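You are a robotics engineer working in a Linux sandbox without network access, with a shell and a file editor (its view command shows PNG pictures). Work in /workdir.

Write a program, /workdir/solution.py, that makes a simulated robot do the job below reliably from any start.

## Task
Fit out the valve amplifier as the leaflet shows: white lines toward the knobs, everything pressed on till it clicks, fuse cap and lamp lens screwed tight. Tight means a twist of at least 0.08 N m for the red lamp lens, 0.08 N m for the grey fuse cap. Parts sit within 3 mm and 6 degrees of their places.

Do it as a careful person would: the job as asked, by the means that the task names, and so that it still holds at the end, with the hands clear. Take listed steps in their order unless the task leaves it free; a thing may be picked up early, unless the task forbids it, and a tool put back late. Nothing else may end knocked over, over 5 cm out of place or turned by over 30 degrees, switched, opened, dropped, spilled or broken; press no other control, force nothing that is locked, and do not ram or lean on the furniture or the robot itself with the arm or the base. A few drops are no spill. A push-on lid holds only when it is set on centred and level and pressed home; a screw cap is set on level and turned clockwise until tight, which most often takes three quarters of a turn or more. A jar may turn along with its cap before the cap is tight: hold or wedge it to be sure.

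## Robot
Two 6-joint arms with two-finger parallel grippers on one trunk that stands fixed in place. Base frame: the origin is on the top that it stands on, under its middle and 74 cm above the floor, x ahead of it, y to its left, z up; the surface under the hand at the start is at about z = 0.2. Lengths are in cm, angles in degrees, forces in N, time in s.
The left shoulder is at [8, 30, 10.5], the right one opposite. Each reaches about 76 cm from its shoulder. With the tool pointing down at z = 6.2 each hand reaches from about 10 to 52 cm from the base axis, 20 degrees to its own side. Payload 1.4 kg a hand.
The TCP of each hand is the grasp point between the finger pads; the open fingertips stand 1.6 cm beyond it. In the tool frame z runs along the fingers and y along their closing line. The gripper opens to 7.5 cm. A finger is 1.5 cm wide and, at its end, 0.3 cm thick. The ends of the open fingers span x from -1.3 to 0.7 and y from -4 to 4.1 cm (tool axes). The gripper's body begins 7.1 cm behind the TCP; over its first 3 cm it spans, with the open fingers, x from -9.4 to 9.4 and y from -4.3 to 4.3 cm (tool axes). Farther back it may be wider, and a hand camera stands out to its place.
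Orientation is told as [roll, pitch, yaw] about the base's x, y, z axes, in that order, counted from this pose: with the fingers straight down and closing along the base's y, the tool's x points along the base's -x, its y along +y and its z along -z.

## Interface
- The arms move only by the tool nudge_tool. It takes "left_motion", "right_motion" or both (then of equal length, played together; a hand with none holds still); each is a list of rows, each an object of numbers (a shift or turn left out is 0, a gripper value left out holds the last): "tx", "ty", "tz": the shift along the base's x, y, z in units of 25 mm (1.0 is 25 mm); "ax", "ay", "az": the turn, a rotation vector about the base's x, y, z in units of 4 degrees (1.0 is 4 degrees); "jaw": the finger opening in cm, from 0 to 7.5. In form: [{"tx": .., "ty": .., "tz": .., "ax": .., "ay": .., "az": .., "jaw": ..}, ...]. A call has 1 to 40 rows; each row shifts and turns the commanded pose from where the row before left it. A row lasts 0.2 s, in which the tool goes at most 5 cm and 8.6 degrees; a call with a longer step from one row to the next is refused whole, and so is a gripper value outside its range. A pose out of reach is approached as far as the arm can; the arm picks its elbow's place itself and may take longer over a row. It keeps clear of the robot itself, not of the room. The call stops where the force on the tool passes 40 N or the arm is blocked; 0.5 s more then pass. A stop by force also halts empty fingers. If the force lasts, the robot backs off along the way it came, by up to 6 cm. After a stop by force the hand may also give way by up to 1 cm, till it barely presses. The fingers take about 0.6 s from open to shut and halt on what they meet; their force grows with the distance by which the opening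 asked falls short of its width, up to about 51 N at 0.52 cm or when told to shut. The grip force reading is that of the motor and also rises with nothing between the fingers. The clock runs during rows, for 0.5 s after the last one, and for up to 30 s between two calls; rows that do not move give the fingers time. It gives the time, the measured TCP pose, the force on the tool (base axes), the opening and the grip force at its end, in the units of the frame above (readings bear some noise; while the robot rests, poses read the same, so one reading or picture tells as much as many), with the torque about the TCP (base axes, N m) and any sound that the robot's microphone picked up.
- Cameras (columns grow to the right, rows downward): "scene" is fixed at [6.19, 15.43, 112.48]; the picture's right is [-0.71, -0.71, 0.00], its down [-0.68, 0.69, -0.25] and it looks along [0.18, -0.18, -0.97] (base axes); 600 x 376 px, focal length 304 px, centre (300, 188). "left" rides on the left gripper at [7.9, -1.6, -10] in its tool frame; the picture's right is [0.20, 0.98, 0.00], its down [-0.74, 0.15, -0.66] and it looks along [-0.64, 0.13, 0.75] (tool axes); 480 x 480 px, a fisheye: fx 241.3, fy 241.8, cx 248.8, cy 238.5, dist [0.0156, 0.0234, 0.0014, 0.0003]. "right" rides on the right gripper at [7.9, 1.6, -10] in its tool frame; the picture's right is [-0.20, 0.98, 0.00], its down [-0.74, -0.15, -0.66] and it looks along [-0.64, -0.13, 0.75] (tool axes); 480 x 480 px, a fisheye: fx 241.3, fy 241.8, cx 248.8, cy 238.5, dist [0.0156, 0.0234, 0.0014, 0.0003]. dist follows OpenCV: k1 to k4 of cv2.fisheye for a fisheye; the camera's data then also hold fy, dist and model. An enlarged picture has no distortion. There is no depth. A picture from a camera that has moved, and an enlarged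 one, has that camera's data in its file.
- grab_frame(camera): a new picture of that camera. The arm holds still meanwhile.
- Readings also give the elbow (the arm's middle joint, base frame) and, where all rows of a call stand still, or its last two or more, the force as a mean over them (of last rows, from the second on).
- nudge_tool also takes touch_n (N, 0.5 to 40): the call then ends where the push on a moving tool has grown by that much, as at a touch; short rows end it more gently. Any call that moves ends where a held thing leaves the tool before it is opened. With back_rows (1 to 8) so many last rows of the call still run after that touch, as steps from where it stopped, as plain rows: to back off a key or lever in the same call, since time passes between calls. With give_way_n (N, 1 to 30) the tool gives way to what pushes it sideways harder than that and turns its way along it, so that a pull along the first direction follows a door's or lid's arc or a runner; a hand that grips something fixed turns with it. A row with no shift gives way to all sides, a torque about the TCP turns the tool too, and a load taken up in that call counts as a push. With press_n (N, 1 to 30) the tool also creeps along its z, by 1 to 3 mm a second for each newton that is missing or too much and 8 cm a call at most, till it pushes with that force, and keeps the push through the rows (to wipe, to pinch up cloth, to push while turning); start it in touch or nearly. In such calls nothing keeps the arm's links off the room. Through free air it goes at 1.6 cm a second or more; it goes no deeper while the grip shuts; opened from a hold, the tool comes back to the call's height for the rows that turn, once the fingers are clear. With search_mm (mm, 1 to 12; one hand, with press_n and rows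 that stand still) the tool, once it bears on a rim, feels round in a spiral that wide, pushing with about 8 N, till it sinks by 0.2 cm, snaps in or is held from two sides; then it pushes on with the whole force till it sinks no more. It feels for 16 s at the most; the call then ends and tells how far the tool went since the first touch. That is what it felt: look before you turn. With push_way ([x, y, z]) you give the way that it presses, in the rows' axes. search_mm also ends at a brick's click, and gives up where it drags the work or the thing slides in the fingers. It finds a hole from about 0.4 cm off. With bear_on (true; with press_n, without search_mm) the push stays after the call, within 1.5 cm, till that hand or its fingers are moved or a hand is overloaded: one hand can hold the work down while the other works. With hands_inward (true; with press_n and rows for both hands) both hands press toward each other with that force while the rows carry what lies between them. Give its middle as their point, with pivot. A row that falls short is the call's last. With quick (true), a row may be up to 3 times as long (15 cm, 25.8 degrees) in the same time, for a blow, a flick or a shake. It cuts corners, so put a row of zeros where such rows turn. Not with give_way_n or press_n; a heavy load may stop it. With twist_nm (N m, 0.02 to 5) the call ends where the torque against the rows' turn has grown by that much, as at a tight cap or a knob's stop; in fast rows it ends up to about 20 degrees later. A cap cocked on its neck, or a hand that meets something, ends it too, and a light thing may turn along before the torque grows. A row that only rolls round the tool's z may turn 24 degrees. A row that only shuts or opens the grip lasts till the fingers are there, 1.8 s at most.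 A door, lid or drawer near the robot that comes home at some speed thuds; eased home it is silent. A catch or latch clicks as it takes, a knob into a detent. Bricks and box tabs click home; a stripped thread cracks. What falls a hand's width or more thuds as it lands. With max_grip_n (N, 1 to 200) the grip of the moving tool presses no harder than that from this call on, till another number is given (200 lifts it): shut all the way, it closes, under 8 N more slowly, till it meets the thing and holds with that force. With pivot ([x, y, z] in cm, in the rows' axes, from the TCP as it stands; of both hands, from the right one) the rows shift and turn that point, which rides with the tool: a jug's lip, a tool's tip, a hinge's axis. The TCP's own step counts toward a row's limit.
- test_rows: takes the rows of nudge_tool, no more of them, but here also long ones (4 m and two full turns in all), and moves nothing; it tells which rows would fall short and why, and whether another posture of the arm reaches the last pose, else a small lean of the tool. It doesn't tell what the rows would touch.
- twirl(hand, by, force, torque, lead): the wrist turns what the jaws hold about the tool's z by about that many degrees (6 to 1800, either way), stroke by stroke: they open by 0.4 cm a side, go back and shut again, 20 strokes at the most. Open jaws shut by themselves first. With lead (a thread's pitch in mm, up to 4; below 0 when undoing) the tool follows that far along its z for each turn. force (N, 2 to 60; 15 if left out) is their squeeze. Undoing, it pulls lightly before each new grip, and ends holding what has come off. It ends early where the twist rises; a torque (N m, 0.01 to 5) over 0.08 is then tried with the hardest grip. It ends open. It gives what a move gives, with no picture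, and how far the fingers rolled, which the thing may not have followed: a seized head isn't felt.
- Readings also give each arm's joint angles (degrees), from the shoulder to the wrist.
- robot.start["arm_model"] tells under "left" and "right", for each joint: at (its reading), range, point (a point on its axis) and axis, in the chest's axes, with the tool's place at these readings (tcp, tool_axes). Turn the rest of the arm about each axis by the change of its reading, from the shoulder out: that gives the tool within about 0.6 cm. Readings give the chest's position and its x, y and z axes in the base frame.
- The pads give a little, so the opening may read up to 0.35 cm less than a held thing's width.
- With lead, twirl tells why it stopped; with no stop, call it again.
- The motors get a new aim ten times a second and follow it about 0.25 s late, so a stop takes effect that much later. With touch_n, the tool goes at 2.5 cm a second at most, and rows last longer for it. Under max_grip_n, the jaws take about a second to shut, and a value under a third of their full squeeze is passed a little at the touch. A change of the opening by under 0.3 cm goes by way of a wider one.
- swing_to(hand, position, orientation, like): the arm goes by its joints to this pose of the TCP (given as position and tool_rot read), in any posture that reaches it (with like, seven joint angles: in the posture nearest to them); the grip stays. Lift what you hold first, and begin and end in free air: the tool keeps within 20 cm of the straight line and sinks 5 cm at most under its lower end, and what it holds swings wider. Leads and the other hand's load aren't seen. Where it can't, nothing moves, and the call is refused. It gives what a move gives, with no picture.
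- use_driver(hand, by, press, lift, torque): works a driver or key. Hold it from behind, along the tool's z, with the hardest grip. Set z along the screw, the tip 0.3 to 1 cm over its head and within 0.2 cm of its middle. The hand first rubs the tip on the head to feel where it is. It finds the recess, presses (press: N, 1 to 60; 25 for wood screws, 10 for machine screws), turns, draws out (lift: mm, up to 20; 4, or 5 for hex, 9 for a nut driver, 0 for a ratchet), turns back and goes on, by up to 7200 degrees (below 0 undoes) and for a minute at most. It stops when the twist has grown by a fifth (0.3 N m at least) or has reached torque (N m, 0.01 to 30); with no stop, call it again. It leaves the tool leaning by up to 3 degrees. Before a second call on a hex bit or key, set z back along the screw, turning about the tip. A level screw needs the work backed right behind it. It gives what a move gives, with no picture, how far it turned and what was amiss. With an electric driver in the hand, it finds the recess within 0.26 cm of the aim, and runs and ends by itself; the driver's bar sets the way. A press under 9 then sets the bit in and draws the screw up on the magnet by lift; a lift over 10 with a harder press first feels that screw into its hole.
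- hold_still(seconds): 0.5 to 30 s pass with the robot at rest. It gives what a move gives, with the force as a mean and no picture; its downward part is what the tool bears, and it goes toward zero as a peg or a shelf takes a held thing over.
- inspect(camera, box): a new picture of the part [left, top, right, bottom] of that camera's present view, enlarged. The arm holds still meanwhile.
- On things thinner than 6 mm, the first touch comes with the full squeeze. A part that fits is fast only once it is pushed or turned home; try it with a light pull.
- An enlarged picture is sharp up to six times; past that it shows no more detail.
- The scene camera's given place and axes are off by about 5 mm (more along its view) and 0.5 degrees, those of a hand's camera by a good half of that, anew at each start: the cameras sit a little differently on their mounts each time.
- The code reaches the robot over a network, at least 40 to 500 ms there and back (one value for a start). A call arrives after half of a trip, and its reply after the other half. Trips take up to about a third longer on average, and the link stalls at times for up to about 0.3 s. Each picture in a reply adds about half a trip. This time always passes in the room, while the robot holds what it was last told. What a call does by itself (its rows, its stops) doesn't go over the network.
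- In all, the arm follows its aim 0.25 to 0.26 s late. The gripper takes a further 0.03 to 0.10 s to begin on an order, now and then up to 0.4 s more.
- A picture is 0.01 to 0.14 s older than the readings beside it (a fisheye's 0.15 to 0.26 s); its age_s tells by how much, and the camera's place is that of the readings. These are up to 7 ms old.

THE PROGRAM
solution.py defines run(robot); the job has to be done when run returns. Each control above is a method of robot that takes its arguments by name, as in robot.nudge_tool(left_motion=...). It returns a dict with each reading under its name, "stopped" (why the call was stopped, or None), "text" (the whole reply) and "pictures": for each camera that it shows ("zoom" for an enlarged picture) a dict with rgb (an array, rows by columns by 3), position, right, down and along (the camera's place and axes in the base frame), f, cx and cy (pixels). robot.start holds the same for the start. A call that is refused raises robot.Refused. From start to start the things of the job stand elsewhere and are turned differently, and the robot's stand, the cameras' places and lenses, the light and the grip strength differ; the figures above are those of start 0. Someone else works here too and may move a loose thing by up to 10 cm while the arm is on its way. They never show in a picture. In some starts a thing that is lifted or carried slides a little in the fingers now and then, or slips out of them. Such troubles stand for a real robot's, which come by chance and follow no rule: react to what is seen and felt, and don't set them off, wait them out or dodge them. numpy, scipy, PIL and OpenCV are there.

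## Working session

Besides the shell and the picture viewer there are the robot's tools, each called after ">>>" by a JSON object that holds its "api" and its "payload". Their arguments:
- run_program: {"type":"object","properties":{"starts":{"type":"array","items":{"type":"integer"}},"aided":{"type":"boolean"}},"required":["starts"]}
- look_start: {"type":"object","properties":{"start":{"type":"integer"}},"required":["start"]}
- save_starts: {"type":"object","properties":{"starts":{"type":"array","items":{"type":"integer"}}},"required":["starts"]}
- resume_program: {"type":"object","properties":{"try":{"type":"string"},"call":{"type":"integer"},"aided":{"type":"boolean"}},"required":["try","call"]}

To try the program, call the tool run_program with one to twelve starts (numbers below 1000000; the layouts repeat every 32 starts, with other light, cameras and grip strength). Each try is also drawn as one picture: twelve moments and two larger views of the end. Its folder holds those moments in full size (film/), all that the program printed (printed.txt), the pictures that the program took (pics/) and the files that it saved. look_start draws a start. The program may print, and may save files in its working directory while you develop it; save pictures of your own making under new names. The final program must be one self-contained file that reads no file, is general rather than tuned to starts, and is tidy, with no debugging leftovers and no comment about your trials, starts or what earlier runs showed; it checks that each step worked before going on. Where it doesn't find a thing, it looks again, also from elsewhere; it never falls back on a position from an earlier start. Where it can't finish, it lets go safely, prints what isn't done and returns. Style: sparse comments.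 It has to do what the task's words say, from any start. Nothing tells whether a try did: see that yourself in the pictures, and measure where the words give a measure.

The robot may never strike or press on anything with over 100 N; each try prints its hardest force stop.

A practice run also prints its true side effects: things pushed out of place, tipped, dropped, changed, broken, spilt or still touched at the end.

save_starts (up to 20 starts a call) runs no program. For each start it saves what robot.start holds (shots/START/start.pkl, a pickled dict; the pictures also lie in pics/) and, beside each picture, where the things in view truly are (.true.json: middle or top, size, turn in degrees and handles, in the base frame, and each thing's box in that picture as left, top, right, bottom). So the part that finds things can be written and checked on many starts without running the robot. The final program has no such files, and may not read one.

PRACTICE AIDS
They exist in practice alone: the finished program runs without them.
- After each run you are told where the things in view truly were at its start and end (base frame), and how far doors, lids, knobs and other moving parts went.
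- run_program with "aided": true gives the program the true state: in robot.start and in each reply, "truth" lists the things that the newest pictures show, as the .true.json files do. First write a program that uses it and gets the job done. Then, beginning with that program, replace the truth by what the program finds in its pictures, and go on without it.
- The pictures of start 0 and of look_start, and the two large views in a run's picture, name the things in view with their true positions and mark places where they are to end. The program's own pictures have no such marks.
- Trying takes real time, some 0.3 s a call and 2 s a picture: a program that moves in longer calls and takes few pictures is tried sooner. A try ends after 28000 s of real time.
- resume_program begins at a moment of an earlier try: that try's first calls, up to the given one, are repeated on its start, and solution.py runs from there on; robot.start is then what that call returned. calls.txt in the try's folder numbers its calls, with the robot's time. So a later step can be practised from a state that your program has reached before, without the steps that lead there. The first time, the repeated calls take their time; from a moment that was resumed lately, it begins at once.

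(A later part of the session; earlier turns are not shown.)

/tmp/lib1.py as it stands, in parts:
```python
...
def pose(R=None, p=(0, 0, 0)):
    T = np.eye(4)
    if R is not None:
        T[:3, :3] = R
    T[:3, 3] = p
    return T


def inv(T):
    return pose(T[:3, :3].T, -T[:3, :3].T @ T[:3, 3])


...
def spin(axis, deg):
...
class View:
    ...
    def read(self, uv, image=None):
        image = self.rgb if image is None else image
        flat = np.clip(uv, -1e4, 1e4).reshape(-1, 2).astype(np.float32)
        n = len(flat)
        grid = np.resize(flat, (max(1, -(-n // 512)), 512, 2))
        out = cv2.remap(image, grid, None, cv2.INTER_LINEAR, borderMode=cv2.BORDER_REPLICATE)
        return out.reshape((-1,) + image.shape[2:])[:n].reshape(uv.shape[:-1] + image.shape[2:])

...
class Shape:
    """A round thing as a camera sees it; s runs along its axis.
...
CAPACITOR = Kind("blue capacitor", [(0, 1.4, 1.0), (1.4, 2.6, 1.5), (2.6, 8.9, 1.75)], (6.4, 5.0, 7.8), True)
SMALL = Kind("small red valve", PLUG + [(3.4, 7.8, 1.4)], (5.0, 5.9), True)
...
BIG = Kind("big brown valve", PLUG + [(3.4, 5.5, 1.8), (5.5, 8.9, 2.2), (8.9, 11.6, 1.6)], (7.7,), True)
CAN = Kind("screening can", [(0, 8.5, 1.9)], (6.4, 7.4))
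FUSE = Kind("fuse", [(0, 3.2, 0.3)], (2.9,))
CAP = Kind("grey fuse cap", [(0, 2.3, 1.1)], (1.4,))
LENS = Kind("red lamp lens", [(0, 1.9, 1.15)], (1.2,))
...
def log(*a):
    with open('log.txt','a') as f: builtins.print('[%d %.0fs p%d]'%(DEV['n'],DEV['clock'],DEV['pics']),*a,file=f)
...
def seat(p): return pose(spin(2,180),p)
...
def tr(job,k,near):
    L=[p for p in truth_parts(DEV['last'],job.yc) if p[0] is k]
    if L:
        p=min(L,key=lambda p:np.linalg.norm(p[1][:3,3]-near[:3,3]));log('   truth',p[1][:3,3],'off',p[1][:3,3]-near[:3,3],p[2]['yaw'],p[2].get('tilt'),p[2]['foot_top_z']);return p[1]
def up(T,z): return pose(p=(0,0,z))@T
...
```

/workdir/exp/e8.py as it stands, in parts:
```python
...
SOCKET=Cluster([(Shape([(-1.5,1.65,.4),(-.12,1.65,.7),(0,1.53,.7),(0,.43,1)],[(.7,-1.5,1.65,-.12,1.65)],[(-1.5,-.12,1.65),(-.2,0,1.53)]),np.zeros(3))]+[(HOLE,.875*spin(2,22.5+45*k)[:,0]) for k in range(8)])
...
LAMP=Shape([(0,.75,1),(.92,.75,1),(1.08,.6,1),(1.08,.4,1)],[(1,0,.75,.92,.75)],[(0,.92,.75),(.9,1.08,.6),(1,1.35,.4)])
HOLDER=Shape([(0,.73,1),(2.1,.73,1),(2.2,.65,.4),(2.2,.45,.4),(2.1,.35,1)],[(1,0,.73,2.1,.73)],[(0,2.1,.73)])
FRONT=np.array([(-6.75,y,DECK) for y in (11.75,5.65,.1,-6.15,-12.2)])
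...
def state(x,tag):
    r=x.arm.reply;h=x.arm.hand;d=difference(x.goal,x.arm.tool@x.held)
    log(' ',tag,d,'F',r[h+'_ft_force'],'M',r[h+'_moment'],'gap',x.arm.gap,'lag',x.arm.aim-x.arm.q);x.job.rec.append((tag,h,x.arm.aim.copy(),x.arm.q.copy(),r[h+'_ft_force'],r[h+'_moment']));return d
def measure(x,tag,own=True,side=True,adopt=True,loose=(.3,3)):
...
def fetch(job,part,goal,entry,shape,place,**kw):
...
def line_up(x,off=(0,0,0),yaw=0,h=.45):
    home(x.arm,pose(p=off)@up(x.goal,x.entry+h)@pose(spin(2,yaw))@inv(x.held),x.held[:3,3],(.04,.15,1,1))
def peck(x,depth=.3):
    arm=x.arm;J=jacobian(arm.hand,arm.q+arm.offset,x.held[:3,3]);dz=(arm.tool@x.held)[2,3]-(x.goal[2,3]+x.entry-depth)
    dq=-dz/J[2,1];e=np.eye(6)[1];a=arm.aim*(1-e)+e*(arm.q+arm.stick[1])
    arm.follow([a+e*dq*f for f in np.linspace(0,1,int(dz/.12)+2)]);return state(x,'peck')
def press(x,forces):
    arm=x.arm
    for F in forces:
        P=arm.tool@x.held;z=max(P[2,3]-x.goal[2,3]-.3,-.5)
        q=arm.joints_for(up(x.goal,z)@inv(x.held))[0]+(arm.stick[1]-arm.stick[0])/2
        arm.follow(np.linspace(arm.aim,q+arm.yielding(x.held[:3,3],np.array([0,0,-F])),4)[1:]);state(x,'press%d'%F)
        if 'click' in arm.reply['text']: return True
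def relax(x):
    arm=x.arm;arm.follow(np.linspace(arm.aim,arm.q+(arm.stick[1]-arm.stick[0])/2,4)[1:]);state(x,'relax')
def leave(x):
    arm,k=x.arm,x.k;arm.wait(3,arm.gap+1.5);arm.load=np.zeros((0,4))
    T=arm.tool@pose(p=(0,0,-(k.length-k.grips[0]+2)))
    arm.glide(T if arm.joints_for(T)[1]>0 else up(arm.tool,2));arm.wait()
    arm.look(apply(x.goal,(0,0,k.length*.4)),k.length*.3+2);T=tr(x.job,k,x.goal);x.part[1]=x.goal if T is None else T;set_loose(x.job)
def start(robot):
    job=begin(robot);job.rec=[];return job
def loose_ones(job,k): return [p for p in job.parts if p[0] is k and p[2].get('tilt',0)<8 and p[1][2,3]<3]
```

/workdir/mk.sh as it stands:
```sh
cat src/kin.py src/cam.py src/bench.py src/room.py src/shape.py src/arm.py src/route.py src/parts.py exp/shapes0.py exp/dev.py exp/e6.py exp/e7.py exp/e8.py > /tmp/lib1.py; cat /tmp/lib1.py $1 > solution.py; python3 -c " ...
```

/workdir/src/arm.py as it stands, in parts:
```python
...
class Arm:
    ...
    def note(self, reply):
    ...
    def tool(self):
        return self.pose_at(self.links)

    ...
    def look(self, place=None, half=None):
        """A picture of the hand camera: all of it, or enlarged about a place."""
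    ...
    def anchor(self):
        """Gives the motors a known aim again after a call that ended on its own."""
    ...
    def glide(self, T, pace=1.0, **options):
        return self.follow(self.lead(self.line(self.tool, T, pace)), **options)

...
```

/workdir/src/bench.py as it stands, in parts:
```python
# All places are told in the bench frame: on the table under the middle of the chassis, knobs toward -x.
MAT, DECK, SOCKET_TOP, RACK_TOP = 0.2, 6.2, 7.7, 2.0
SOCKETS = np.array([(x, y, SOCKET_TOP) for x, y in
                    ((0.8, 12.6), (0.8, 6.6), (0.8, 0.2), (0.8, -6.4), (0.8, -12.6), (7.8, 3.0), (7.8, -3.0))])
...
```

>>> {"api": "run_program", "payload": {"starts": [8,17], "aided": true}}

```text
start 8: the program ran to its end; ended at 268 s after 216 calls; force stops 0; side effects: none; picture: runs/016_start8/film.png
truly, at the start (base frame, cm): white cartridge fuse middle [25.4, 20.5, 1.8], turned 90.0 degrees; blue can capacitor middle [12.7, 11.2, 4.5], turned 15.0 degrees; blue can capacitor middle [31.8, 20.5, 5.0], turned -72.0 degrees; small red valve middle [53.2, 22.1, 3.9], turned 167.0 degrees; small red valve middle [35.2, 34.2, 4.1], turned -101.0 degrees; screening can middle [21.8, -31.7, 4.4], turned 157.0 degrees; screening can middle [59.6, -30.3, 4.3], turned -30.0 degrees; big brown valve middle [44.6, 26.9, 6.4], turned -78.0 degrees; big brown valve middle [43.2, 34.5, 2.5], turned 165.0 degrees; tall black valve middle [28.1, 38.1, 1.8], turned -7.0 degrees; grey fuse cap middle [18.5, -10.5, 1.2], turned 7.0 degrees; red lamp lens middle [18.8, -20.9, 1.0], turned -13.0 degrees; big cream knob middle [29.1, -22.5, 1.2], turned 124.0 degrees; small black knob middle [39.7, -30.6, 1.2], turned 111.0 degrees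; small black knob middle [11.2, -12.3, 1.0], turned -180.0 degrees; clamp bridge middle [39.1, 44.5, 0.6], turned -94.0 degrees
truly, at the end (base frame, cm): blue can capacitor middle [42.8, -5.5, 10.8], turned -90.0 degrees; blue can capacitor middle [31.8, 20.5, 5.0], turned -72.0 degrees; small red valve middle [35.8, 10.1, 10.3], turned -89.0 degrees; small red valve middle [35.2, 34.2, 4.1], turned -101.0 degrees; screening can middle [21.8, -31.7, 4.4], turned 157.0 degrees; screening can middle [59.6, -30.3, 4.3], turned -30.0 degrees; big brown valve middle [35.8, -2.3, 12.2], turned -91.0 degrees; big brown valve middle [43.2, 34.5, 2.5], turned 165.0 degrees; tall black valve middle [28.1, 38.1, 1.8], turned -7.0 degrees; grey fuse cap middle [18.5, -10.5, 1.2], turned 7.0 degrees; red lamp lens middle [18.8, -20.9, 1.0], turned -13.0 degrees; big cream knob middle [29.1, -22.5, 1.2], turned 124.0 degrees; small black knob middle [39.7, -30.6, 1.2], turned 111.0 degrees; small black knob middle [11.2, -12.3, 1.0], turned -180.0 degrees; amplifier chassis middle [35.0, -2.5, 6.6], turned -90.0 degrees; leaflet middle [61.6, -2.5, 20.4], turned -90.0 degrees

start 17: the program ran to its end; ended at 305 s after 248 calls; force stops 0; side effects: none; picture: runs/016_start17/film.png
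truly, at the start (base frame, cm): white cartridge fuse middle [25.4, 15.5, 1.8], turned 90.0 degrees; blue can capacitor middle [46.6, 30.6, 1.9], turned 35.0 degrees; blue can capacitor middle [16.6, 20.5, 4.5], turned 63.0 degrees; small red valve middle [31.8, 30.5, 4.1], turned 120.0 degrees; small red valve middle [14.2, -5.4, 3.9], turned -78.0 degrees; screening can middle [22.4, -43.3, 4.4], turned 85.0 degrees; screening can middle [51.4, -34.5, 4.4], turned 91.0 degrees; big brown valve middle [44.7, 22.0, 6.4], turned -80.0 degrees; big brown valve middle [12.9, 9.3, 2.0], turned 48.0 degrees; tall black valve middle [44.6, 15.5, 5.6], turned -106.0 degrees; grey fuse cap middle [49.6, -41.7, 1.3], turned 110.0 degrees; red lamp lens middle [19.2, -34.7, 1.0], turned -36.0 degrees; big cream knob middle [30.0, -36.6, 1.2], turned -109.0 degrees; small black knob middle [32.3, -29.0, 1.2], turned -71.0 degrees; small black knob middle [15.4, -13.2, 1.0], turned 122.0 degrees; clamp bridge middle [38.9, 38.3, 0.6], turned -99.0 degrees
truly, at the end (base frame, cm): blue can capacitor middle [46.6, 30.6, 1.9], turned 35.0 degrees; blue can capacitor middle [16.6, 20.5, 4.5], turned 63.0 degrees; small red valve middle [31.8, 30.5, 4.1], turned 120.0 degrees; small red valve middle [35.8, -0.9, 10.3], turned -88.0 degrees; screening can middle [22.4, -43.3, 4.4], turned 85.0 degrees; screening can middle [51.4, -34.5, 4.4], turned 91.0 degrees; big brown valve middle [44.7, 22.0, 6.4], turned -80.0 degrees; big brown valve middle [12.9, 9.3, 2.0], turned 48.0 degrees; tall black valve middle [44.6, 15.5, 5.6], turned -106.0 degrees; grey fuse cap middle [49.6, -41.7, 1.3], turned 110.0 degrees; red lamp lens middle [19.2, -34.7, 1.0], turned -36.0 degrees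; big cream knob middle [28.2, 4.3, 7.6], turned -39.0 degrees; small black knob middle [28.2, -7.5, 7.6], turned -30.0 degrees; amplifier chassis middle [35.0, -7.5, 6.6], turned -90.0 degrees; yellow gear middle [25.0, 33.2, 0.9], turned 90.0 degrees; white disc clamp middle [32.0, 37.0, 1.0], turned 90.0 degrees
```

```bash
cd /workdir; cat > tools/lg.sh <<'E'
sed -n "/${2:-saved cal}/,\$p" runs/$1/log.txt | grep -v "\] go " | sed -E 's/^\[([0-9]+) [0-9]+s p[0-9]+\]/\1/; s/ +/ /g; s/\[ /[/g; s/ \]/]/g; s/np.float64//g; s/([ \[-])0\./\1./g' | cut -c1-${3:-230}
E
sh tools/lg.sh 016_start8
```

```text
56 saved cal
56 plan blue capacitor 2.107609936471995 right ((30.0), np.int64(20))
59 home 0 .9 [.01 -.09 .11 -.34 .11 .1]
63 home 1 .9 [.01 .15 .23 -.43 .96 .18]
63 side (array([-40.08, -5.95, 104.65, 62.28, -20.16, -91.28]), (2.2994525164163298), array([-.28, .84, .47]), (28.893528930045584))
67 truth [8.1 -2.7 8.55] off [.3 .3 2.25] -90.0 1 [8.5, 17.5]
67 own target [. -.01 -.02] .65 part [.16 .26 2.33 -.3 .49 .86] .74 True
67 side target [-.06 -.08 -.03] .62 part [.17 .21 2.27 -.97 1.63 .18] .73 False
67 hover BOTH [.15 .26 2.27 -.59 1.62 .21] .66 vs belief [.14 .11 -.06 -.16 .66 .03]
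81 home 14 2.3 [.04 .02 .13 -.95 2.11 -.6]
83 truth [8. -2.9 8.25] off [.2 .1 1.95] -90.0 2 [8.2, 17.2]
83 own target [.04 -.04 -.03] .63 part [. .05 2.04 -.75 1.29 -.03] .71 True
83 side target [.12 -.03 .2] .61 part [.02 .03 1.97 -1.05 2. -.59] .73 False
83 lined BOTH [.01 .06 1.98 -.82 1.96 -.51] .67 vs belief [-.03 .05 . .14 -.16 .09]
97 home 14 3.1 [.11 .06 .13 -.71 1.54 -.13]
97 lined [.11 .06 1.98 -.71 1.54 -.13] F [3.4, 2.5, 2.0] M [.0, .03, .02] gap 3.37 lag [-.03 -.77 -.44 -.35 -.42 -.17]
98 peck [.09 .05 1.26 -1.24 2.34 -.14] F [-4.0, -2.0, -.2] M [.01, .04, .04] gap 3.37 lag [-.08 1.48 -.26 -.49 -.4 -.1]
100 truth [8.1 -2.9 7.55] off [.3 .1 1.25] -90.0 2 [7.5, 16.6]
100 own target [.03 -.02 -.08] .59 part [.1 .01 1.37 -1.07 1.47 .39] .75 True
100 side target [.29 -.05 .33] .54 part [.07 .13 1.4 -1.6 2.06 -.08] .74 False
100 pecked BOTH [.1 .02 1.33 -1.18 2.14 .09] .69 vs belief [. -.02 .07 .06 -.2 .24]
101 TEXT nudge_tool None ['heard: snap']
101 press3 [-.18 -.13 .08 -.98 1.92 -.11] F [6.5, 5.3, 4.4] M [-.36, .2, -.08] gap 3.37 lag [.02 -1.99 2.41 -1.39 -.36 .09]
102 press5 [. .05 . .12 .28 -.01] F [2.5, 1.6, 7.0] M [-.39, .15, -.12] gap 3.37 lag [-.02 .47 2.14 -.1 -.37 .06]
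103 press8 [-.02 .05 -.06 .08 .25 .02] F [2.5, 3.1, 11.2] M [-.31, .15, -.12] gap 3.37 lag [-.06 1.46 2.77 1.06 -.31 .14]
105 truth [7.8 -3. 6.35] off [-. . .05] -90.0 0 [6.4, 15.3]
105 own target [-.02 -.06 -.12] .55 part [-.03 -.02 .11 -.38 . .45] .65 True
105 side target [.26 -.1 .3] .36 part [-.11 .52 .25 2.44 1.05 .07] .73 False
105 p8 BOTH [.06 .02 .05 -.18 -.37 .22] .56 vs belief [.08 -.03 .1 -.26 -.62 .21]
106 press11 [-.06 .07 -.09 .06 .24 .07] F [3.6, 2.0, 12.9] M [-.2, .11, -.1] gap 3.37 lag [-.1 2.42 3.4 1.86 -.27 .17]
107 press14 [-.06 .07 -.09 .07 .25 .05] F [2.7, 2.4, 14.9] M [-.12, .09, -.13] gap 3.37 lag [-.03 3.24 4.15 2.61 -.27 .2]
108 press18 [-.11 .04 -.15 . .36 -.02] F [2.8, 1.7, 19.7] M [-.04, .0, -.14] gap 3.37 lag [-.05 4.45 4.9 3.64 -.23 .27]
109 press22 [-.33 -.11 -.45 -.26 .76 -.03] F [1.4, .2, 22.4] M [-.14, .03, -.14] gap 3.37 lag [-.05 5.86 5.09 4.81 -.22 .28]
110 press26 [-.43 -.09 -.53 -.35 .88 .06] F [.4, -.1, 24.8] M [-.09, .0, -.05] gap 3.37 lag [-.13 7.01 5.91 5.35 -.21 .28]
111 relax [.07 .22 .06 .4 -.34 -.06] F [-1.0, -.3, -.5] M [-.11, .01, .0] gap 3.37 lag [.06 -.31 .49 .21 -.1 .17]
113 truth [7.8 -3. 6.35] off [-. . .05] -90.0 0 [6.4, 15.3]
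113 own target [.02 .08 -.02] .54 part [-.02 -.01 .12 -.25 -.31 .68] .68 True
113 side target [.29 -.08 .25] .27 part [-.11 .54 .38 2.32 1. -.01] .73 False
113 end BOTH [.06 .07 -.05 .09 .1 .17] .45 vs belief [-. -.15 -.1 -.31 .45 .23]
117 truth [7.8 -3. 6.35] off [-. . .05] -90.0 0 [6.4, 15.3]
117 plan small red valve 5.975207321006811 left ((20.0), np.int64(40))
129 home 9 1.7 [-.16 -.01 .11 -.08 .17 .06]
134 home 2 .6 [-.05 .09 .07 .3 1.13 .21]
134 side (array([27.27, 9.3 , 88.69, 40.56, 46.07, 91.52]), (2.2150613444977276), array([.34, -.8 , .49]), (29.38111339541257))
138 truth [.8 12.7 8.4] off [-. .1 2.1] -90.0 1 [8.4, 16.3]
138 own target [.03 .01 .03] .6 part [-.09 .16 2.15 .92 .51 -.29] .37 True
138 side target [.05 .13 -.03] .62 part [-.22 .32 2.11 1.32 1.41 .21] .52 False
138 hover BOTH [-.11 .15 2.17 .86 .61 -.07] .41 vs belief [-.07 .06 . .56 -.52 -.3]
140 home 2 1.0 [-. -. .15 .55 .47 .29]
142 truth [.9 12.6 8.3] off [.1 -. 2.] -89.0 1 [8.3, 16.1]
142 own target [.02 .03 -.03] .6 part [.02 -.01 2.04 .68 .33 .35] .41 True
142 side target [.07 .13 .] .61 part [-.05 .07 2.02 .87 1.06 .28] .53 False
142 lined BOTH [. -.01 2.05 .67 .6 .59] .46 vs belief [. -.01 .04 .13 .13 .3]
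143 home 1 1.1 [-. -. .09 .8 .73 .6]
143 lined [-. -. 1.94 .8 .73 .6] F [.9, .0, -.5] M [.01, -.06, .01] gap 2.74 lag [-.12 .14 .3 -.42 -.14 .34]
144 peck [-.05 .06 .49 2.57 2.41 .63] F [-.8, 2.1, -.5] M [.08, .0, -.04] gap 2.74 lag [-.03 .82 .19 -.23 -.06 .32]
146 truth [.9 12.5 6.7] off [.1 -.1 .4] -89.0 4 [6.6, 14.7]
146 own target [.03 .05 -.19] .54 part [.01 .06 .63 2.56 1.96 .45] .44 True
146 side target [.08 .2 .] .54 part [.03 -.14 .72 4.17 3.14 .68] .69 False
146 pecked BOTH [-.04 .03 .6 3. 3.07 -1.68] .41 vs belief [.01 -.04 .11 .38 .71 -2.31]
147 TEXT nudge_tool None ['heard: snap']
147 press3 [-.12 .06 .12 .75 .82 .75] F [1.6, -1.8, 4.9] M [.04, .03, -.02] gap 2.74 lag [.24 -.67 1.96 -1.51 -1.65 -.91]
148 press5 [-.11 . .05 .25 .45 .65] F [.9, -5.4, 9.1] M [.62, .34, .4] gap 2.74 lag [.16 .42 2.29 -.59 -2.32 -.69]
149 press8 [-.17 -.05 -.02 .14 .6 .56] F [1.6, -3.2, 11.8] M [.41, .27, .23] gap 2.74 lag [.18 1.06 3.02 .34 -3.26 -.66]
151 truth [.8 12.6 6.4] off [-. -. .1] -89.0 0 [6.4, 14.2]
151 own target [-.08 -.05 -.1] .51 part [-.16 -.1 .06 -.57 1.13 -.07] .49 True
151 side target [.16 .11 .13] .49 part [.1 -.24 .1 -1.24 -1.06 .58] .68 False
151 p8 BOTH [-.01 -.02 -. -.16 -.13 -.06] .50 vs belief [.16 .03 .02 -.3 -.73 -.61]
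152 press11 [-.21 -.08 -.09 .12 .71 .46] F [.7, -2.0, 14.2] M [.45, .18, .22] gap 2.74 lag [.24 1.76 3.69 1.19 -4.28 -.61]
153 press14 [-.24 -.08 -.18 .13 .77 .36] F [.3, -2.6, 17.0] M [.57, .26, .34] gap 2.74 lag [.14 2.54 4.29 2.13 -5.34 -.5]
154 press18 [-.38 .01 -.39 .26 1.02 .24] F [.2, -3.1, 20.1] M [.58, .21, .26] gap 2.74 lag [.12 3.56 4.85 3.32 -6.73 -.38]
155 press22 [-.48 .07 -.5 .36 1.24 .19] F [-.7, -3.2, 23.4] M [.45, .07, .25] gap 2.74 lag [.11 4.47 5.55 4.23 -8.12 -.31]
156 press26 [-.59 .09 -.81 .65 1.72 .14] F [-.1, -2.5, 24.6] M [.49, .02, .17] gap 2.74 lag [.21 4.87 6.28 5.25 -9.44 -.25]
157 relax [-.04 .02 .07 .24 .09 .41] F [-1.1, -1.4, 4.1] M [.2, .03, .2] gap 2.74 lag [-.16 .49 .65 -.16 -1.3 .03]
159 truth [.8 12.6 6.4] off [-. -. .1] -89.0 0 [6.4, 14.2]
159 own target [.03 .03 -.02] .53 part [-.15 -.11 .06 -.91 .93 -.08] .49 True
159 side target [.15 .09 .19] .43 part [.17 -.21 .12 -1.17 -1.15 .43] .68 False
159 end BOTH [.06 -.02 -.01 -1.21 -.49 .58] .46 vs belief [.1 -.03 -.08 -1.45 -.58 .17]
163 truth [.8 12.6 6.4] off [-. -. .1] -89.0 0 [6.4, 14.2]
163 plan big brown valve 1.0027408820387742 left ((-40.0), np.int64(20))
169 home 3 1.2 [-.08 -.1 -.17 .12 .53 -.01]
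173 home 1 .9 [-.07 -.15 .23 .39 .34 -.18]
173 side (array([-14.87, -10.87, 118.04, 54.52, 79.5 , 10.81]), (2.1988809194125114), array([-.46, -.76, .46]), (33.3256834187159))
177 truth [.8 -.1 8.5] off [-. -.3 2.2] -90.0 1 [8.5, 20.2]
177 own target [.06 .02 .] .62 part [-.13 -.08 2.39 1.38 .81 .52] .57 True
177 side target [.01 -.11 -.02] .65 part [.24 .16 2.07 .6 -.33 -.17] .58 False
177 hover BOTH [. -.15 2.26 .85 -.09 1.17] .47 vs belief [.08 -. -.07 .46 -.44 1.35]
185 home 8 1.6 [-.04 .05 . 1.51 .43 .8]
187 truth [.8 . 8.1] off [-. -.2 1.8] -90.0 2 [8.0, 19.8]
187 own target [.08 .07 .04] .59 part [-.17 .05 1.93 1.76 1.02 .24] .54 True
187 side target [.12 -.18 .02] .62 part [.11 .25 1.73 2.03 -.34 .79] .57 False
187 lined BOTH [-.1 .02 1.85 1.6 .65 .6] .47 vs belief [-.07 -.03 -. .1 .23 -.2]
196 home 9 1.3 [.02 -.03 .14 1.29 .14 .07]
196 lined [.02 -.03 1.99 1.29 .14 .07] F [-1.1, .5, -2.0] M [.05, -.04, .03] gap 4.21 lag [.16 -.53 .17 -.67 -.31 -.15]
197 peck [-.03 .06 .43 2.88 1.54 .08] F [-2.3, 1.9, -2.0] M [.03, .03, .01] gap 4.21 lag [.19 .76 -.03 -.57 -.33 -.18]
199 truth [1. . 6.7] off [.2 -.2 .4] -91.0 3 [6.5, 18.5]
199 own target [.05 .06 -.01] .56 part [-.07 .13 .54 3.83 2.26 -.66] .53 True
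199 side target [.3 -.13 -.02] .52 part [.27 .37 .24 2.47 .93 .11] .63 False
199 pecked BOTH [.01 .07 .47 2.94 1.2 -.49] .50 vs belief [.05 .01 .04 .06 -.33 -.58]
200 TEXT nudge_tool None ['heard: snap']
200 press3 [-.11 .1 .06 1. .55 .14] F [4.1, -4.8, 7.1] M [.61, -.2, .06] gap 4.21 lag [.12 -1.23 3. -1.77 -.36 -.12]
201 press5 [-.05 .03 -. .43 .02 .08] F [1.1, -3.1, 7.6] M [.41, -.18, .02] gap 4.21 lag [.25 .2 2.76 -.5 -.39 -.08]
202 press8 [-.03 .02 -.07 .23 -.16 .08] F [1.0, -3.0, 8.5] M [.46, -.22, -.01] gap 4.21 lag [.17 1.48 2.76 .9 -.37 -.1]
204 truth [.8 .2 6.4] off [-. . .1] -91.0 0 [6.4, 18.0]
204 own target [-.01 .06 -.11] .61 part [-.09 .08 .16 1.09 1.03 -.79] .46 True
204 side target [.27 -.13 -.02] .32 part [-.05 -.25 .1 -1.7 .69 -1.39] .64 True
204 p8 BOTH [.08 -.02 .01 .03 -.22 .79] .43 vs belief [.11 -.04 .08 -.2 -.06 .71]
205 press11 [-.06 .03 -.11 .26 -.1 .07] F [1.5, -2.1, 11.8] M [.16, -.09, .04] gap 4.21 lag [.23 2.31 3.53 1.6 -.33 -.09]
206 press14 [-.05 .03 -.17 .22 -.15 .03] F [1.8, -3.2, 16.0] M [.47, .0, .06] gap 4.21 lag [.24 3.3 3.96 2.52 -.37 -.06]
207 press18 [-.11 .05 -.28 .23 -.06 -.02] F [.6, -2.2, 19.6] M [.19, -.16, -.01] gap 4.21 lag [.16 4.55 4.61 3.64 -.27 -.04]
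208 press22 [-.24 .2 -.48 .54 .22 -.02] F [-.7, -1.2, 20.3] M [.14, -.12, .0] gap 4.21 lag [.21 5.67 5.13 4.47 -.27 -.06]
209 press26 [-.34 .28 -.56 .68 .41 -.08] F [-1.1, -.2, 22.9] M [.1, -.18, .01] gap 4.21 lag [.19 6.76 5.8 5.05 -.19 -.01]
210 relax [.02 -.08 .03 -.17 -.46 -.07] F [1.3, -1.3, 3.6] M [.16, -.1, .04] gap 4.21 lag [.18 -.46 1.15 -.18 -.35 -.11]
212 truth [.8 .2 6.4] off [-. . .1] -91.0 0 [6.4, 18.0]
212 own target [.01 -. -.01] .6 part [-.09 .08 .16 .93 1.09 -.9] .46 True
212 side target [.33 -.16 -.01] .35 part [-.05 -.25 .1 -1.54 .43 -1.61] .62 True
212 end BOTH [.07 -.03 .01 -.35 -.22 .14] .44 vs belief [.05 .04 -.02 -.18 .24 .2]
216 truth [.8 .2 6.4] off [-. . .1] -91.0 0 [6.4, 18.0]
```

```bash
cd /workdir; sh tools/lg.sh 016_start17 "plan fuse" | sed -E 's/ M \[.*gap/ gap/; s/ lag .*//'
```

```text
104 plan fuse .7356571697518288 right ((-120.0), np.int64(20))
112 home 5 .6 [.03 .05 -.03 .33 -.48 -.12]
119 home 4 .5 [.03 .01 .12 -.24 -.12 .01]
119 side (array([-38.46, -.56, 107. , 33.44, -29.48, 44.63]), (2.3795393410417547), array([-.27, .82, .51]), (30.0667859050859))
123 truth [-6.7 -12.1 9.3] off [.05 .1 2.9] 51.0 1 [9.3, 12.5]
123 own target [-.2 -.05 -.] .73 part [.31 .1 2.74 -.81 .11 -.] .68 False
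123 side target [-.12 -.14 .06] .72 part [.2 -.08 2.86 -1.19 -.67 .01] .68 False
123 hover BOTH [.16 .07 2.88 -.6 -.71 .] .63 vs belief [.13 .06 .06 -.36 -.58 -.]
126 home 3 .7 [.01 . .1 -.56 -.41 -.54]
128 truth [-6.9 -12.2 8.9] off [-.15 . 2.5] 50.0 0 [8.9, 12.1]
128 own target [-.08 -.02 .05] .7 part [-.02 -.01 2.42 -.7 -.37 -.54] .65 False
128 side target [-.07 -.13 .1] .74 part [-.08 -. 2.5 -.6 -.25 -.54] .67 False
128 lined BOTH [-.07 -.02 2.47 -.62 -.32 -.54] .63 vs belief [-.08 -.02 -.08 -.07 .09 .]
129 home 1 1.0 [-.03 -.03 -.07 -.79 -.21 -.2]
129 lined [-.03 -.03 2.38 -.79 -.21 -.2] F [-1.3, .9, -.7] gap .49
130 peck [-.03 -.05 1.55 -1.64 1.6 -.22] F [-2.1, .8, .3] gap .49
132 truth [-6.8 -12.2 8.] off [-.05 . 1.6] 51.0 2 [8.0, 11.2]
132 own target [-.1 -.01 .02] .73 part [.09 -.03 1.52 -1.43 .82 -.22] .64 False
132 side target [-.02 -.18 .12] .76 part [-. -.12 1.55 -2.18 1.19 -.21] .70 False
132 pecked BOTH [-.01 -.05 1.59 -1.49 1.09 -.21] .65 vs belief [.02 -. .04 .15 -.51 .01]
133 press3 [-.05 -.04 .95 -1.1 1.32 -.37] F [2.4, 2.6, 1.2] gap .49
134 press5 [-.08 -.04 .37 -.95 1.21 -.36] F [2.1, 2.5, 2.4] gap .49
135 press8 [-.1 -.04 -.2 -.88 1.07 -.36] F [2.3, 3.5, 6.5] gap .49
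137 truth [-6.8 -12.2 6.3] off [-.05 . -.1] 51.0 1 [6.3, 9.5]
137 own target [-.11 -.03 -.02] .81 part [-.13 -.45 -.28 -1.31 .4 -.33] .34 False
137 side target [.03 -.15 .17] .92 part [-.42 -.06 -.3 -.55 .07 -.34] .56 False
137 p8 BOTH [-.52 .3 -.11 1.25 1.07 -.35] .32 vs belief [-.43 .34 .09 2.13 -.01 -.01]
138 press11 [-.09 -.04 -.23 -.56 .38 -.25] F [1.9, 1.9, 12.9] gap .49
139 press14 [-.13 -.06 -.27 -.59 .46 -.25] F [.0, .5, 16.0] gap .49
140 press18 [-.16 -.07 -.3 -.58 .44 -.25] F [2.1, .8, 18.9] gap .49
141 press22 [-.41 -.18 -.68 -.92 1.18 -.26] F [.3, .1, 21.7] gap .49
142 press26 [-.45 -.2 -.74 -.96 1.26 -.26] F [.3, .4, 24.7] gap .49
143 relax [-. .01 -.17 -.29 -.19 -.25] F [-.9, -.9, 3.1] gap .49
145 truth [-6.8 -12.2 6.3] off [-.05 . -.1] 51.0 0 [6.3, 9.5]
145 own target [-.06 -.01 -.] .79 part [-.05 -.42 -.35 .42 -1.5 -.23] .44 False
145 side target [.11 -.16 .24] .91 part [.39 .17 -.32 -.35 -.25 -.28] .56 False
145 end BOTH [.28 .49 -.14 -.56 -.21 -.29] .48 vs belief [.28 .49 .02 -.27 -.03 -.04]
149 truth [-6.8 -12.2 6.3] off [-.05 . -.1] 52.0 0 [6.3, 9.5]
149 plan small black knob .9668613984863728 right ((-20.0), np.int64(20))
156 home 4 .8 [-.08 .01 .01 -.21 .09 .17]
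160 home 1 .7 [-.07 .12 .09 -.65 .87 -.23]
160 side (array([-11.01, -10.18, 129.2 , 14.48, -75.44, -41.52]), (5.2583603735642415), array([.11, .99, .11]), (28.675721949016694))
164 truth [-6.7 .2 8.4] off [.05 .1 1.95] -31.0 1 [8.4, 10.4]
164 own target [-.04 .07 .04] .6 part [-.01 .1 1.92 -1.53 .23 -.22] .80 False
164 side target [-.06 -.04 .15] .54 part [.12 .18 1.7 -.4 .43 -.24] .70 False
164 hover BOTH [.13 .18 1.75 -2.47 .87 -.22] .59 vs belief [.19 .05 -.3 -1.82 . .02]
178 home 14 2.2 [-.01 . .12 -2.06 .88 -.38]
180 truth [-6.9 .1 8.5] off [-.15 -. 2.05] -31.0 1 [8.5, 10.5]
180 own target [.04 -.04 .09] .52 part [-.21 .04 1.94 -1.21 1. -.37] .78 False
180 side target [.17 -.04 .17] .56 part [-.12 -.14 1.94 -1.39 1.02 -.39] .59 False
180 lined BOTH [-.21 .04 1.93 -1.21 .99 -.37] .62 vs belief [-.2 .04 .11 .85 .11 -.]
189 home 9 1.5 [-.01 .01 .15 -1.43 .48 -.13]
189 lined [-.01 .01 1.85 -1.43 .48 -.13] F [.9, .9, .7] gap 2.1
190 peck [-.05 -.05 .96 -2.64 1.68 -.14] F [-3.4, -.9, 1.9] gap 2.1
192 truth [-6.7 . 7.6] off [.05 -.1 1.15] -30.0 2 [7.5, 9.6]
192 own target [.04 -.02 -.] .83 part [-.06 -.07 1.06 -2.53 1.09 -.12] .79 False
192 side target [.3 -.02 -.08] .6 part [.03 -.36 1.26 -1.71 1.71 -.2] .69 False
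192 pecked BOTH [-.11 -.09 1.09 -2.55 1.36 -.12] .56 vs belief [-.05 -.04 .13 .09 -.33 .03]
193 TEXT nudge_tool None ['heard: snap']
193 press3 [-.12 -.05 -.01 -1.85 1.13 -.08] F [2.3, 4.9, 2.1] gap 2.1
194 press5 [-.15 -.08 -.08 -1.14 .42 -.08] F [1.3, 3.4, 8.8] gap 2.1
195 press8 [-.17 -.1 -.1 -1.1 .38 -.08] F [1.1, 1.4, 10.7] gap 2.1
197 truth [-6.8 . 6.6] off [-.05 -.1 .15] -30.0 0 [6.6, 8.6]
197 own target [. . .] .0 part [-.21 -.17 .04 -.65 -.23 -.06] .64 False
197 side target [. . .] .0 part [.24 -.39 .22 -1.49 -.26 -.23] .42 False
197 p8 BOTH [-.34 -.22 .12 -.61 .52 -.04] .44 vs belief [-.18 -.12 .22 .48 .14 .04]
198 press11 [-.16 -.1 -.13 -.94 .21 -.06] F [.4, 1.8, 13.5] gap 2.1
199 press14 [-.19 -.12 -.16 -.9 .17 -.06] F [1.2, 2.9, 16.6] gap 2.1
200 press18 [-.24 -.19 -.22 -.91 .14 .04] F [1.0, 1.6, 18.3] gap 2.1
201 press22 [-.38 -.33 -.42 -1.18 .39 .06] F [-.4, .9, 22.8] gap 2.1
202 press26 [-.43 -.39 -.71 -1.59 .8 .06] F [.3, 1.0, 25.9] gap 2.1
203 relax [-.08 -.03 -. -.41 -.38 .07] F [-1.0, -2.3, 2.9] gap 2.1
205 truth [-6.8 . 6.6] off [-.05 -.1 .15] -30.0 0 [6.6, 8.6]
205 own target [. . .] .0 part [-.08 -.09 .11 -.74 -.33 .06] .77 False
205 side target [. . .] .0 part [.43 .2 .34 -.5 -1.09 -.06] .68 False
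205 end BOTH [-.18 -.13 .18 -.66 -.28 .09] .46 vs belief [-.1 -.1 .18 -.26 .11 .02]
209 truth [-6.8 . 6.6] off [-.05 -.1 .15] -30.0 0 [6.6, 8.6]
209 plan big cream knob .9543566570592128 right ((0.0), np.int64(20))
214 home 2 1.2 [-.11 .04 -.1 -.05 .38 -.06]
218 home 1 .3 [.07 -.02 . -.33 .55 .16]
218 side (array([-3.78, -7.24, 83.17, 75.12, -50.91, -112.98]), (7.776937181544023), array([.33, .7 , .63]), (37.07294381043919))
222 truth [-6.6 11.9 8.3] off [.15 .15 1.85] -39.0 1 [8.3, 10.4]
222 own target [-.03 .06 .09] .72 part [.1 -.02 1.8 -.25 .87 .15] .63 False
222 side target [-.17 .06 -.] .62 part [.09 -.12 1.56 -.6 1.1 .13] .67 False
222 hover BOTH [.18 .06 1.72 .03 .59 .15] .53 vs belief [.11 .08 -.23 .36 .04 -.01]
223 home 1 1.0 [-. -.03 -.02 -.17 1.03 -.02]
225 truth [-6.7 11.7 8.3] off [.05 -.05 1.85] -40.0 1 [8.3, 10.3]
225 own target [-.08 .13 .07] .77 part [-.01 -.14 1.77 -.11 1.11 -.03] .61 False
225 side target [-.14 .05 -.] .77 part [.03 -.1 1.67 -.53 1.42 -.03] .65 False
225 lined BOTH [.04 -.07 1.7 -.06 1.15 -.03] .52 vs belief [.04 -.05 .02 .11 .12 -.01]
228 home 3 1.2 [.01 .01 .02 .08 1.19 .37]
228 lined [.01 .01 1.72 .08 1.19 .37] F [-.7, -1.6, -.4] gap 3.09
229 peck [-.04 -.03 .75 -1.11 1.97 .39] F [-.9, -2.2, -.7] gap 3.09
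231 truth [-6.8 11.8 7.3] off [-.05 .05 .85] -39.0 2 [7.3, 9.4]
231 own target [. . .] .0 part [-.16 .02 .88 -1.62 1.19 .45] .62 False
231 side target [. . .] .0 part [-.04 .07 .8 -2.01 1.88 .45] .75 False
231 pecked BOTH [-.04 .08 .8 -1.36 1.45 .44] .56 vs belief [-. .11 .04 -.25 -.53 .07]
232 TEXT nudge_tool None ['heard: snap']
232 press3 [-.04 .02 -.01 -.87 1.67 .46] F [2.8, 3.8, 5.4] gap 3.09
233 press5 [-.06 .01 -.08 -.25 1.05 .52] F [1.0, 2.1, 8.7] gap 3.09
234 press8 [-.07 -.03 -.12 -.18 .88 .51] F [1.3, 2.4, 12.1] gap 3.09
236 truth [-6.8 11.8 6.6] off [-.05 .05 .15] -39.0 0 [6.6, 8.6]
236 own target [. . .] .0 part [-.2 .02 .03 .09 .15 .57] .65 False
236 side target [. . .] .0 part [.06 .15 .07 -.49 -.11 .57] .82 False
236 p8 BOTH [-.03 .06 -.06 .23 -.23 .54] .49 vs belief [.04 .1 .06 .41 -1.11 .03]
237 press11 [-.07 -.08 -.18 -.25 .83 .48] F [.2, 1.3, 14.4] gap 3.09
238 press14 [-.07 -.1 -.22 -.27 .82 .56] F [1.3, 2.3, 17.4] gap 3.09
239 press18 [-.1 -.17 -.32 -.28 .78 .57] F [1.3, 1.7, 20.5] gap 3.09
240 press22 [-.12 -.24 -.35 -.43 .81 .62] F [-1.0, -.3, 22.5] gap 3.09
241 press26 [-.2 -.37 -.63 -.88 1.07 .71] F [-.7, .1, 26.3] gap 3.09
242 relax [.05 .02 .02 .28 .3 .73] F [-1.3, -.2, -.6] gap 3.09
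244 truth [-6.8 11.8 6.6] off [-.05 .05 .15] -39.0 0 [6.6, 8.6]
244 own target [. . .] .0 part [-.07 .08 .15 .09 -.79 .78] .69 False
244 side target [. . .] .0 part [.2 .22 .16 -.44 -.25 .79] .83 False
244 end BOTH [.13 .14 .03 .29 -.56 .77] .48 vs belief [.08 .12 .01 .02 -.86 .03]
248 truth [-6.8 11.8 6.6] off [-.05 .05 .15] -39.0 0 [6.6, 8.6]
```

```bash
cd /workdir; sed -i 's/0.2, 6.2, 7.7, 2.0/0.2, 6.25, 7.75, 2.0/' src/bench.py; sed -i "s/FRONT=.*/FRONT=np.array([(-6.8,y,DECK) for y in (11.8,5.65,0,-6.2,-12.2)])/; s/'click' in/'snap' in/" exp/e8.py
python3 - <<'E'
s=open('exp/e8.py').read()
s=s.replace("""log(' ',tag,d,'F',r[h+'_ft_force'],'M',r[h+'_moment'],'gap',x.arm.gap,'lag',x.arm.aim-x.arm.q)""","""log(' ',tag,d,'F',r[h+'_ft_force'],r[h+'_moment'][2],'gap',x.arm.gap)""")
s=s.replace("(.04,.15,1,1))","(.05,.2,1.5,1.3))")
open('exp/e8.py','w').write(s)
E
cat > exp/r10.py <<'E'

def back(x):
    relax(x);x.arm.glide(up(x.arm.tool,x.goal[2,3]+x.entry+.5-(x.arm.tool@x.held)[2,3]),.4)
def trial(x,off,yaw):
    line_up(x,off,yaw);measure(x,'TRY %s %s'%(off,yaw),loose=(.15,1));line_up(x,off,yaw);peck(x,.5);g=x.goal
    x.goal=pose(p=off)@g@pose(spin(2,yaw));ok=press(x,(2,4,6));x.goal=g;measure(x,'res',adopt=False,loose=(.2,2));return ok
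def get(job,k,*a,**kw):
    for part in loose_ones(job,k):
        try: x=fetch(job,part,*a,**kw);measure(x,'hover');return x
        except KeyError: pass
def run(robot):
    job=start(robot);robot=job.robot;which={-7.5:17}.get(job.yc) or (8 if len(loose_ones(job,SMALL))==2 else 12)
    if which==17:
        x=get(job,FUSE,seat(FRONT[4]+[0,0,.05]),2.15,HOLDER,FRONT[4]);line_up(x);peck(x);press(x,(2,3,4,4));relax(x);leave(x)
        for k,si,z,e,sh in ((LENS,3,.3,1.15,LAMP),(CAP,4,1.5,1.75,HOLDER)):
            x=get(job,k,seat(FRONT[si]+[0,0,z]),e,sh,FRONT[si],tilts=[0],like=0);trial(x,(0,0,0),0);relax(x)
            for n in range(3):
                x.arm.note(robot.twirl(hand=x.arm.hand,by=360,force=25,lead=2,torque=.12));x.arm.adrift=True;x.arm.jaw=x.arm.gap;state(x,'twirl');log('q',x.arm.q)
                x.other.look(x.place+[0,0,1.5],3);tr(job,k,x.goal)
            x.arm.anchor();leave(x)
    if which==8:
        x=get(job,SMALL,seat(SOCKETS[0]-[0,0,1.37]),1.37,SOCKET,SOCKETS[0])
        for yaw in (45,20,12,8,5,0):
            if trial(x,(0,0,0),yaw): break
            back(x)
        relax(x);leave(x)
        x=get(job,CAN,seat(SOCKETS[0]-[0,0,1.45]),7.9,SMALL.shape,SOCKETS[0]-[0,0,1.37]);line_up(x);measure(x,'lined');line_up(x);peck(x,1)
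        for z in (5,3.5,2.5,1.8,1): x.arm.glide(up(x.goal,z)@inv(x.held),.4);state(x,'down%g'%z)
        measure(x,'low',adopt=False);press(x,(2,4,6,8,11,14));relax(x);measure(x,'end',adopt=False);leave(x)
    if which==12:
        x=get(job,BIG,seat(SOCKETS[2]-[0,0,1.37]),1.37,SOCKET,SOCKETS[2])
        for off in ((.4,0,0),(0,.3,0),(-.25,0,0),(0,-.2,0),(.15,0,0),(0,0,0)):
            if trial(x,off,0): break
            back(x)
        relax(x);leave(x)
        p=np.array([-3.2,23,2.]);x=get(job,CAPACITOR,seat(p-[0,0,1.4]),1.4,Shape([(0,1.1,1)],[],[(-2,-1,.01)]),p)
        for off in ((.3,0,0),(0,.2,0),(0,0,0)):
            trial(x,off,0)
            if any(off): back(x)
        relax(x);leave(x)
E
sh mk.sh exp/r10.py
```

```text
(no output)
```

>>> {"api": "run_program", "payload": {"starts": [8,17,12], "aided": true}}

```text
start 8: the program crashed; ended at 136 s after 110 calls; force stops 0; side effects: amp pre1 is still touched; picture: runs/017_start8/film.png
truly, at the start (base frame, cm): white cartridge fuse middle [25.4, 20.5, 1.8], turned 90.0 degrees; blue can capacitor middle [12.7, 11.2, 4.5], turned 15.0 degrees; blue can capacitor middle [31.8, 20.5, 5.0], turned -72.0 degrees; small red valve middle [53.2, 22.1, 3.9], turned 167.0 degrees; small red valve middle [35.2, 34.2, 4.1], turned -101.0 degrees; screening can middle [21.8, -31.7, 4.4], turned 157.0 degrees; screening can middle [59.6, -30.3, 4.3], turned -30.0 degrees; big brown valve middle [44.6, 26.9, 6.4], turned -78.0 degrees; big brown valve middle [43.2, 34.5, 2.5], turned 165.0 degrees; tall black valve middle [28.1, 38.1, 1.8], turned -7.0 degrees; grey fuse cap middle [18.5, -10.5, 1.2], turned 7.0 degrees; red lamp lens middle [18.8, -20.9, 1.0], turned -13.0 degrees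; big cream knob middle [29.1, -22.5, 1.2], turned 124.0 degrees; small black knob middle [39.7, -30.6, 1.2], turned 111.0 degrees; small black knob middle [11.2, -12.3, 1.0], turned -180.0 degrees; clamp bridge middle [39.1, 44.5, 0.6], turned -94.0 degrees
truly, at the end (base frame, cm): blue can capacitor middle [12.7, 11.2, 4.5], turned 15.0 degrees; blue can capacitor middle [31.8, 20.5, 5.0], turned -72.0 degrees; small red valve middle [35.9, 10.1, 10.3], turned -49.0 degrees; small red valve middle [35.2, 34.2, 4.1], turned -101.0 degrees; screening can middle [21.8, -31.7, 4.4], turned 157.0 degrees; screening can middle [59.6, -30.3, 4.3], turned -30.0 degrees; big brown valve middle [44.6, 26.9, 6.4], turned -78.0 degrees; big brown valve middle [43.2, 34.5, 2.5], turned 165.0 degrees; tall black valve middle [28.1, 38.1, 1.8], turned -7.0 degrees; grey fuse cap middle [18.5, -10.5, 1.2], turned 7.0 degrees; red lamp lens middle [18.8, -20.9, 1.0], turned -13.0 degrees; big cream knob middle [29.1, -22.5, 1.2], turned 124.0 degrees; small black knob middle [39.7, -30.6, 1.2], turned 111.0 degrees; small black knob middle [11.2, -12.3, 1.0], turned -180.0 degrees; leaflet middle [61.6, -2.5, 20.4], turned -90.0 degrees; amplifier chassis middle [35.0, -2.5, 6.6], turned -90.0 degrees
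Traceback (most recent call last):
  File "solution.py", line 1237, in run
    back(x)
    ~~~~^^^
  File "solution.py", line 1215, in back
    relax(x);x.arm.glide(up(x.arm.tool,x.goal[2,3]+x.entry+.5-(x.arm.tool@x.held)[2,3]),.4)
             ~~~~~~~~~~~^^^^^^^^^^^^^^^^^^^^^^^^^^^^^^^^^^^^^^^^^^^^^^^^^^^^^^^^^^^^^^^^^^^
  File "solution.py", line 729, in glide
    return self.follow(self.lead(self.line(self.tool, T, pace)), **options)
                                 ~~~~~~~~~^^^^^^^^^^^^^^^^^^^^
  File "solution.py", line 714, in line
    raise Snag("out of the %s arm's reach" % self.hand)
<run_path>.Snag: out of the left arm's reach

start 17: the program ran to its end; ended at 333 s after 155 calls; force stops 0; side effects: none; picture: runs/017_start17/film.png
truly, at the start (base frame, cm): white cartridge fuse middle [25.4, 15.5, 1.8], turned 90.0 degrees; blue can capacitor middle [46.6, 30.6, 1.9], turned 35.0 degrees; blue can capacitor middle [16.6, 20.5, 4.5], turned 63.0 degrees; small red valve middle [31.8, 30.5, 4.1], turned 120.0 degrees; small red valve middle [14.2, -5.4, 3.9], turned -78.0 degrees; screening can middle [22.4, -43.3, 4.4], turned 85.0 degrees; screening can middle [51.4, -34.5, 4.4], turned 91.0 degrees; big brown valve middle [44.7, 22.0, 6.4], turned -80.0 degrees; big brown valve middle [12.9, 9.3, 2.0], turned 48.0 degrees; tall black valve middle [44.6, 15.5, 5.6], turned -106.0 degrees; grey fuse cap middle [49.6, -41.7, 1.3], turned 110.0 degrees; red lamp lens middle [19.2, -34.7, 1.0], turned -36.0 degrees; big cream knob middle [30.0, -36.6, 1.2], turned -109.0 degrees; small black knob middle [32.3, -29.0, 1.2], turned -71.0 degrees; small black knob middle [15.4, -13.2, 1.0], turned 122.0 degrees; clamp bridge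 middle [38.9, 38.3, 0.6], turned -99.0 degrees
truly, at the end (base frame, cm): white cartridge fuse middle [28.1, -19.7, 7.9], turned 51.0 degrees; blue can capacitor middle [46.6, 30.6, 1.9], turned 35.0 degrees; blue can capacitor middle [16.6, 20.5, 4.5], turned 63.0 degrees; small red valve middle [31.8, 30.5, 4.1], turned 120.0 degrees; small red valve middle [14.2, -5.4, 3.9], turned -78.0 degrees; screening can middle [22.4, -43.3, 4.4], turned 85.0 degrees; screening can middle [51.4, -34.5, 4.4], turned 91.0 degrees; big brown valve middle [44.7, 22.0, 6.4], turned -80.0 degrees; big brown valve middle [12.9, 9.3, 2.0], turned 48.0 degrees; tall black valve middle [44.6, 15.5, 5.6], turned -106.0 degrees; grey fuse cap middle [53.7, -38.7, 1.2], turned 123.0 degrees; red lamp lens middle [28.2, -13.7, 7.5], turned 165.0 degrees; big cream knob middle [30.0, -36.6, 1.2], turned -109.0 degrees; small black knob middle [32.3, -29.0, 1.2], turned -71.0 degrees; small black knob middle [15.4, -13.2, 1.0], turned 122.0 degrees; amplifier chassis middle [35.0, -7.5, 6.6], turned -90.0 degrees

start 12: the program ran to its end; ended at 239 s after 165 calls; force stops 0; side effects: none; picture: runs/017_start12/film.png
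truly, at the start (base frame, cm): white cartridge fuse middle [25.4, 20.5, 1.8], turned 90.0 degrees; blue can capacitor middle [18.2, 10.6, 4.5], turned -76.0 degrees; blue can capacitor middle [25.3, 31.8, 4.6], turned -135.0 degrees; small red valve middle [42.3, 35.1, 1.6], turned -179.0 degrees; small red valve middle [31.7, 36.1, 4.1], turned -167.0 degrees; screening can middle [41.3, -45.3, 4.3], turned -162.0 degrees; screening can middle [27.3, -26.3, 4.4], turned 73.0 degrees; big brown valve middle [8.9, 13.9, 2.0], turned -127.0 degrees; big brown valve middle [38.2, 20.5, 6.4], turned -99.0 degrees; tall black valve middle [54.2, 25.9, 1.6], turned 77.0 degrees; grey fuse cap middle [40.0, -22.8, 1.3], turned -146.0 degrees; red lamp lens middle [11.7, 0.1, 1.0], turned 148.0 degrees; big cream knob middle [40.1, -31.5, 1.2], turned -179.0 degrees; small black knob middle [20.2, -24.8, 1.2], turned -178.0 degrees; small black knob middle [35.0, -25.6, 1.2], turned -47.0 degrees; white disc clamp middle [32.0, 42.0, 1.0], turned 90.0 degrees
truly, at the end (base frame, cm): white cartridge fuse middle [25.4, 20.5, 1.8], turned 90.0 degrees; blue can capacitor middle [36.1, 20.7, 3.7], turned -93.0 degrees; blue can capacitor middle [25.3, 31.8, 4.6], turned -135.0 degrees; small red valve middle [42.3, 35.1, 1.6], turned -179.0 degrees; small red valve middle [31.7, 36.1, 4.1], turned -167.0 degrees; screening can middle [41.3, -45.3, 4.3], turned -162.0 degrees; screening can middle [27.3, -26.3, 4.4], turned 73.0 degrees; big brown valve middle [8.9, 13.9, 2.0], turned -127.0 degrees; big brown valve middle [35.8, -2.3, 12.2], turned -91.0 degrees; tall black valve middle [54.2, 25.9, 1.6], turned 77.0 degrees; grey fuse cap middle [40.0, -22.8, 1.3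], turned -146.0 degrees; red lamp lens middle [11.7, 0.1, 1.0], turned 148.0 degrees; big cream knob middle [40.1, -31.5, 1.2], turned -179.0 degrees; small black knob middle [20.2, -24.8, 1.2], turned -178.0 degrees; small black knob middle [35.0, -25.6, 1.2], turned -47.0 degrees; amplifier chassis middle [35.0, -2.5, 6.6], turned -90.0 degrees
```

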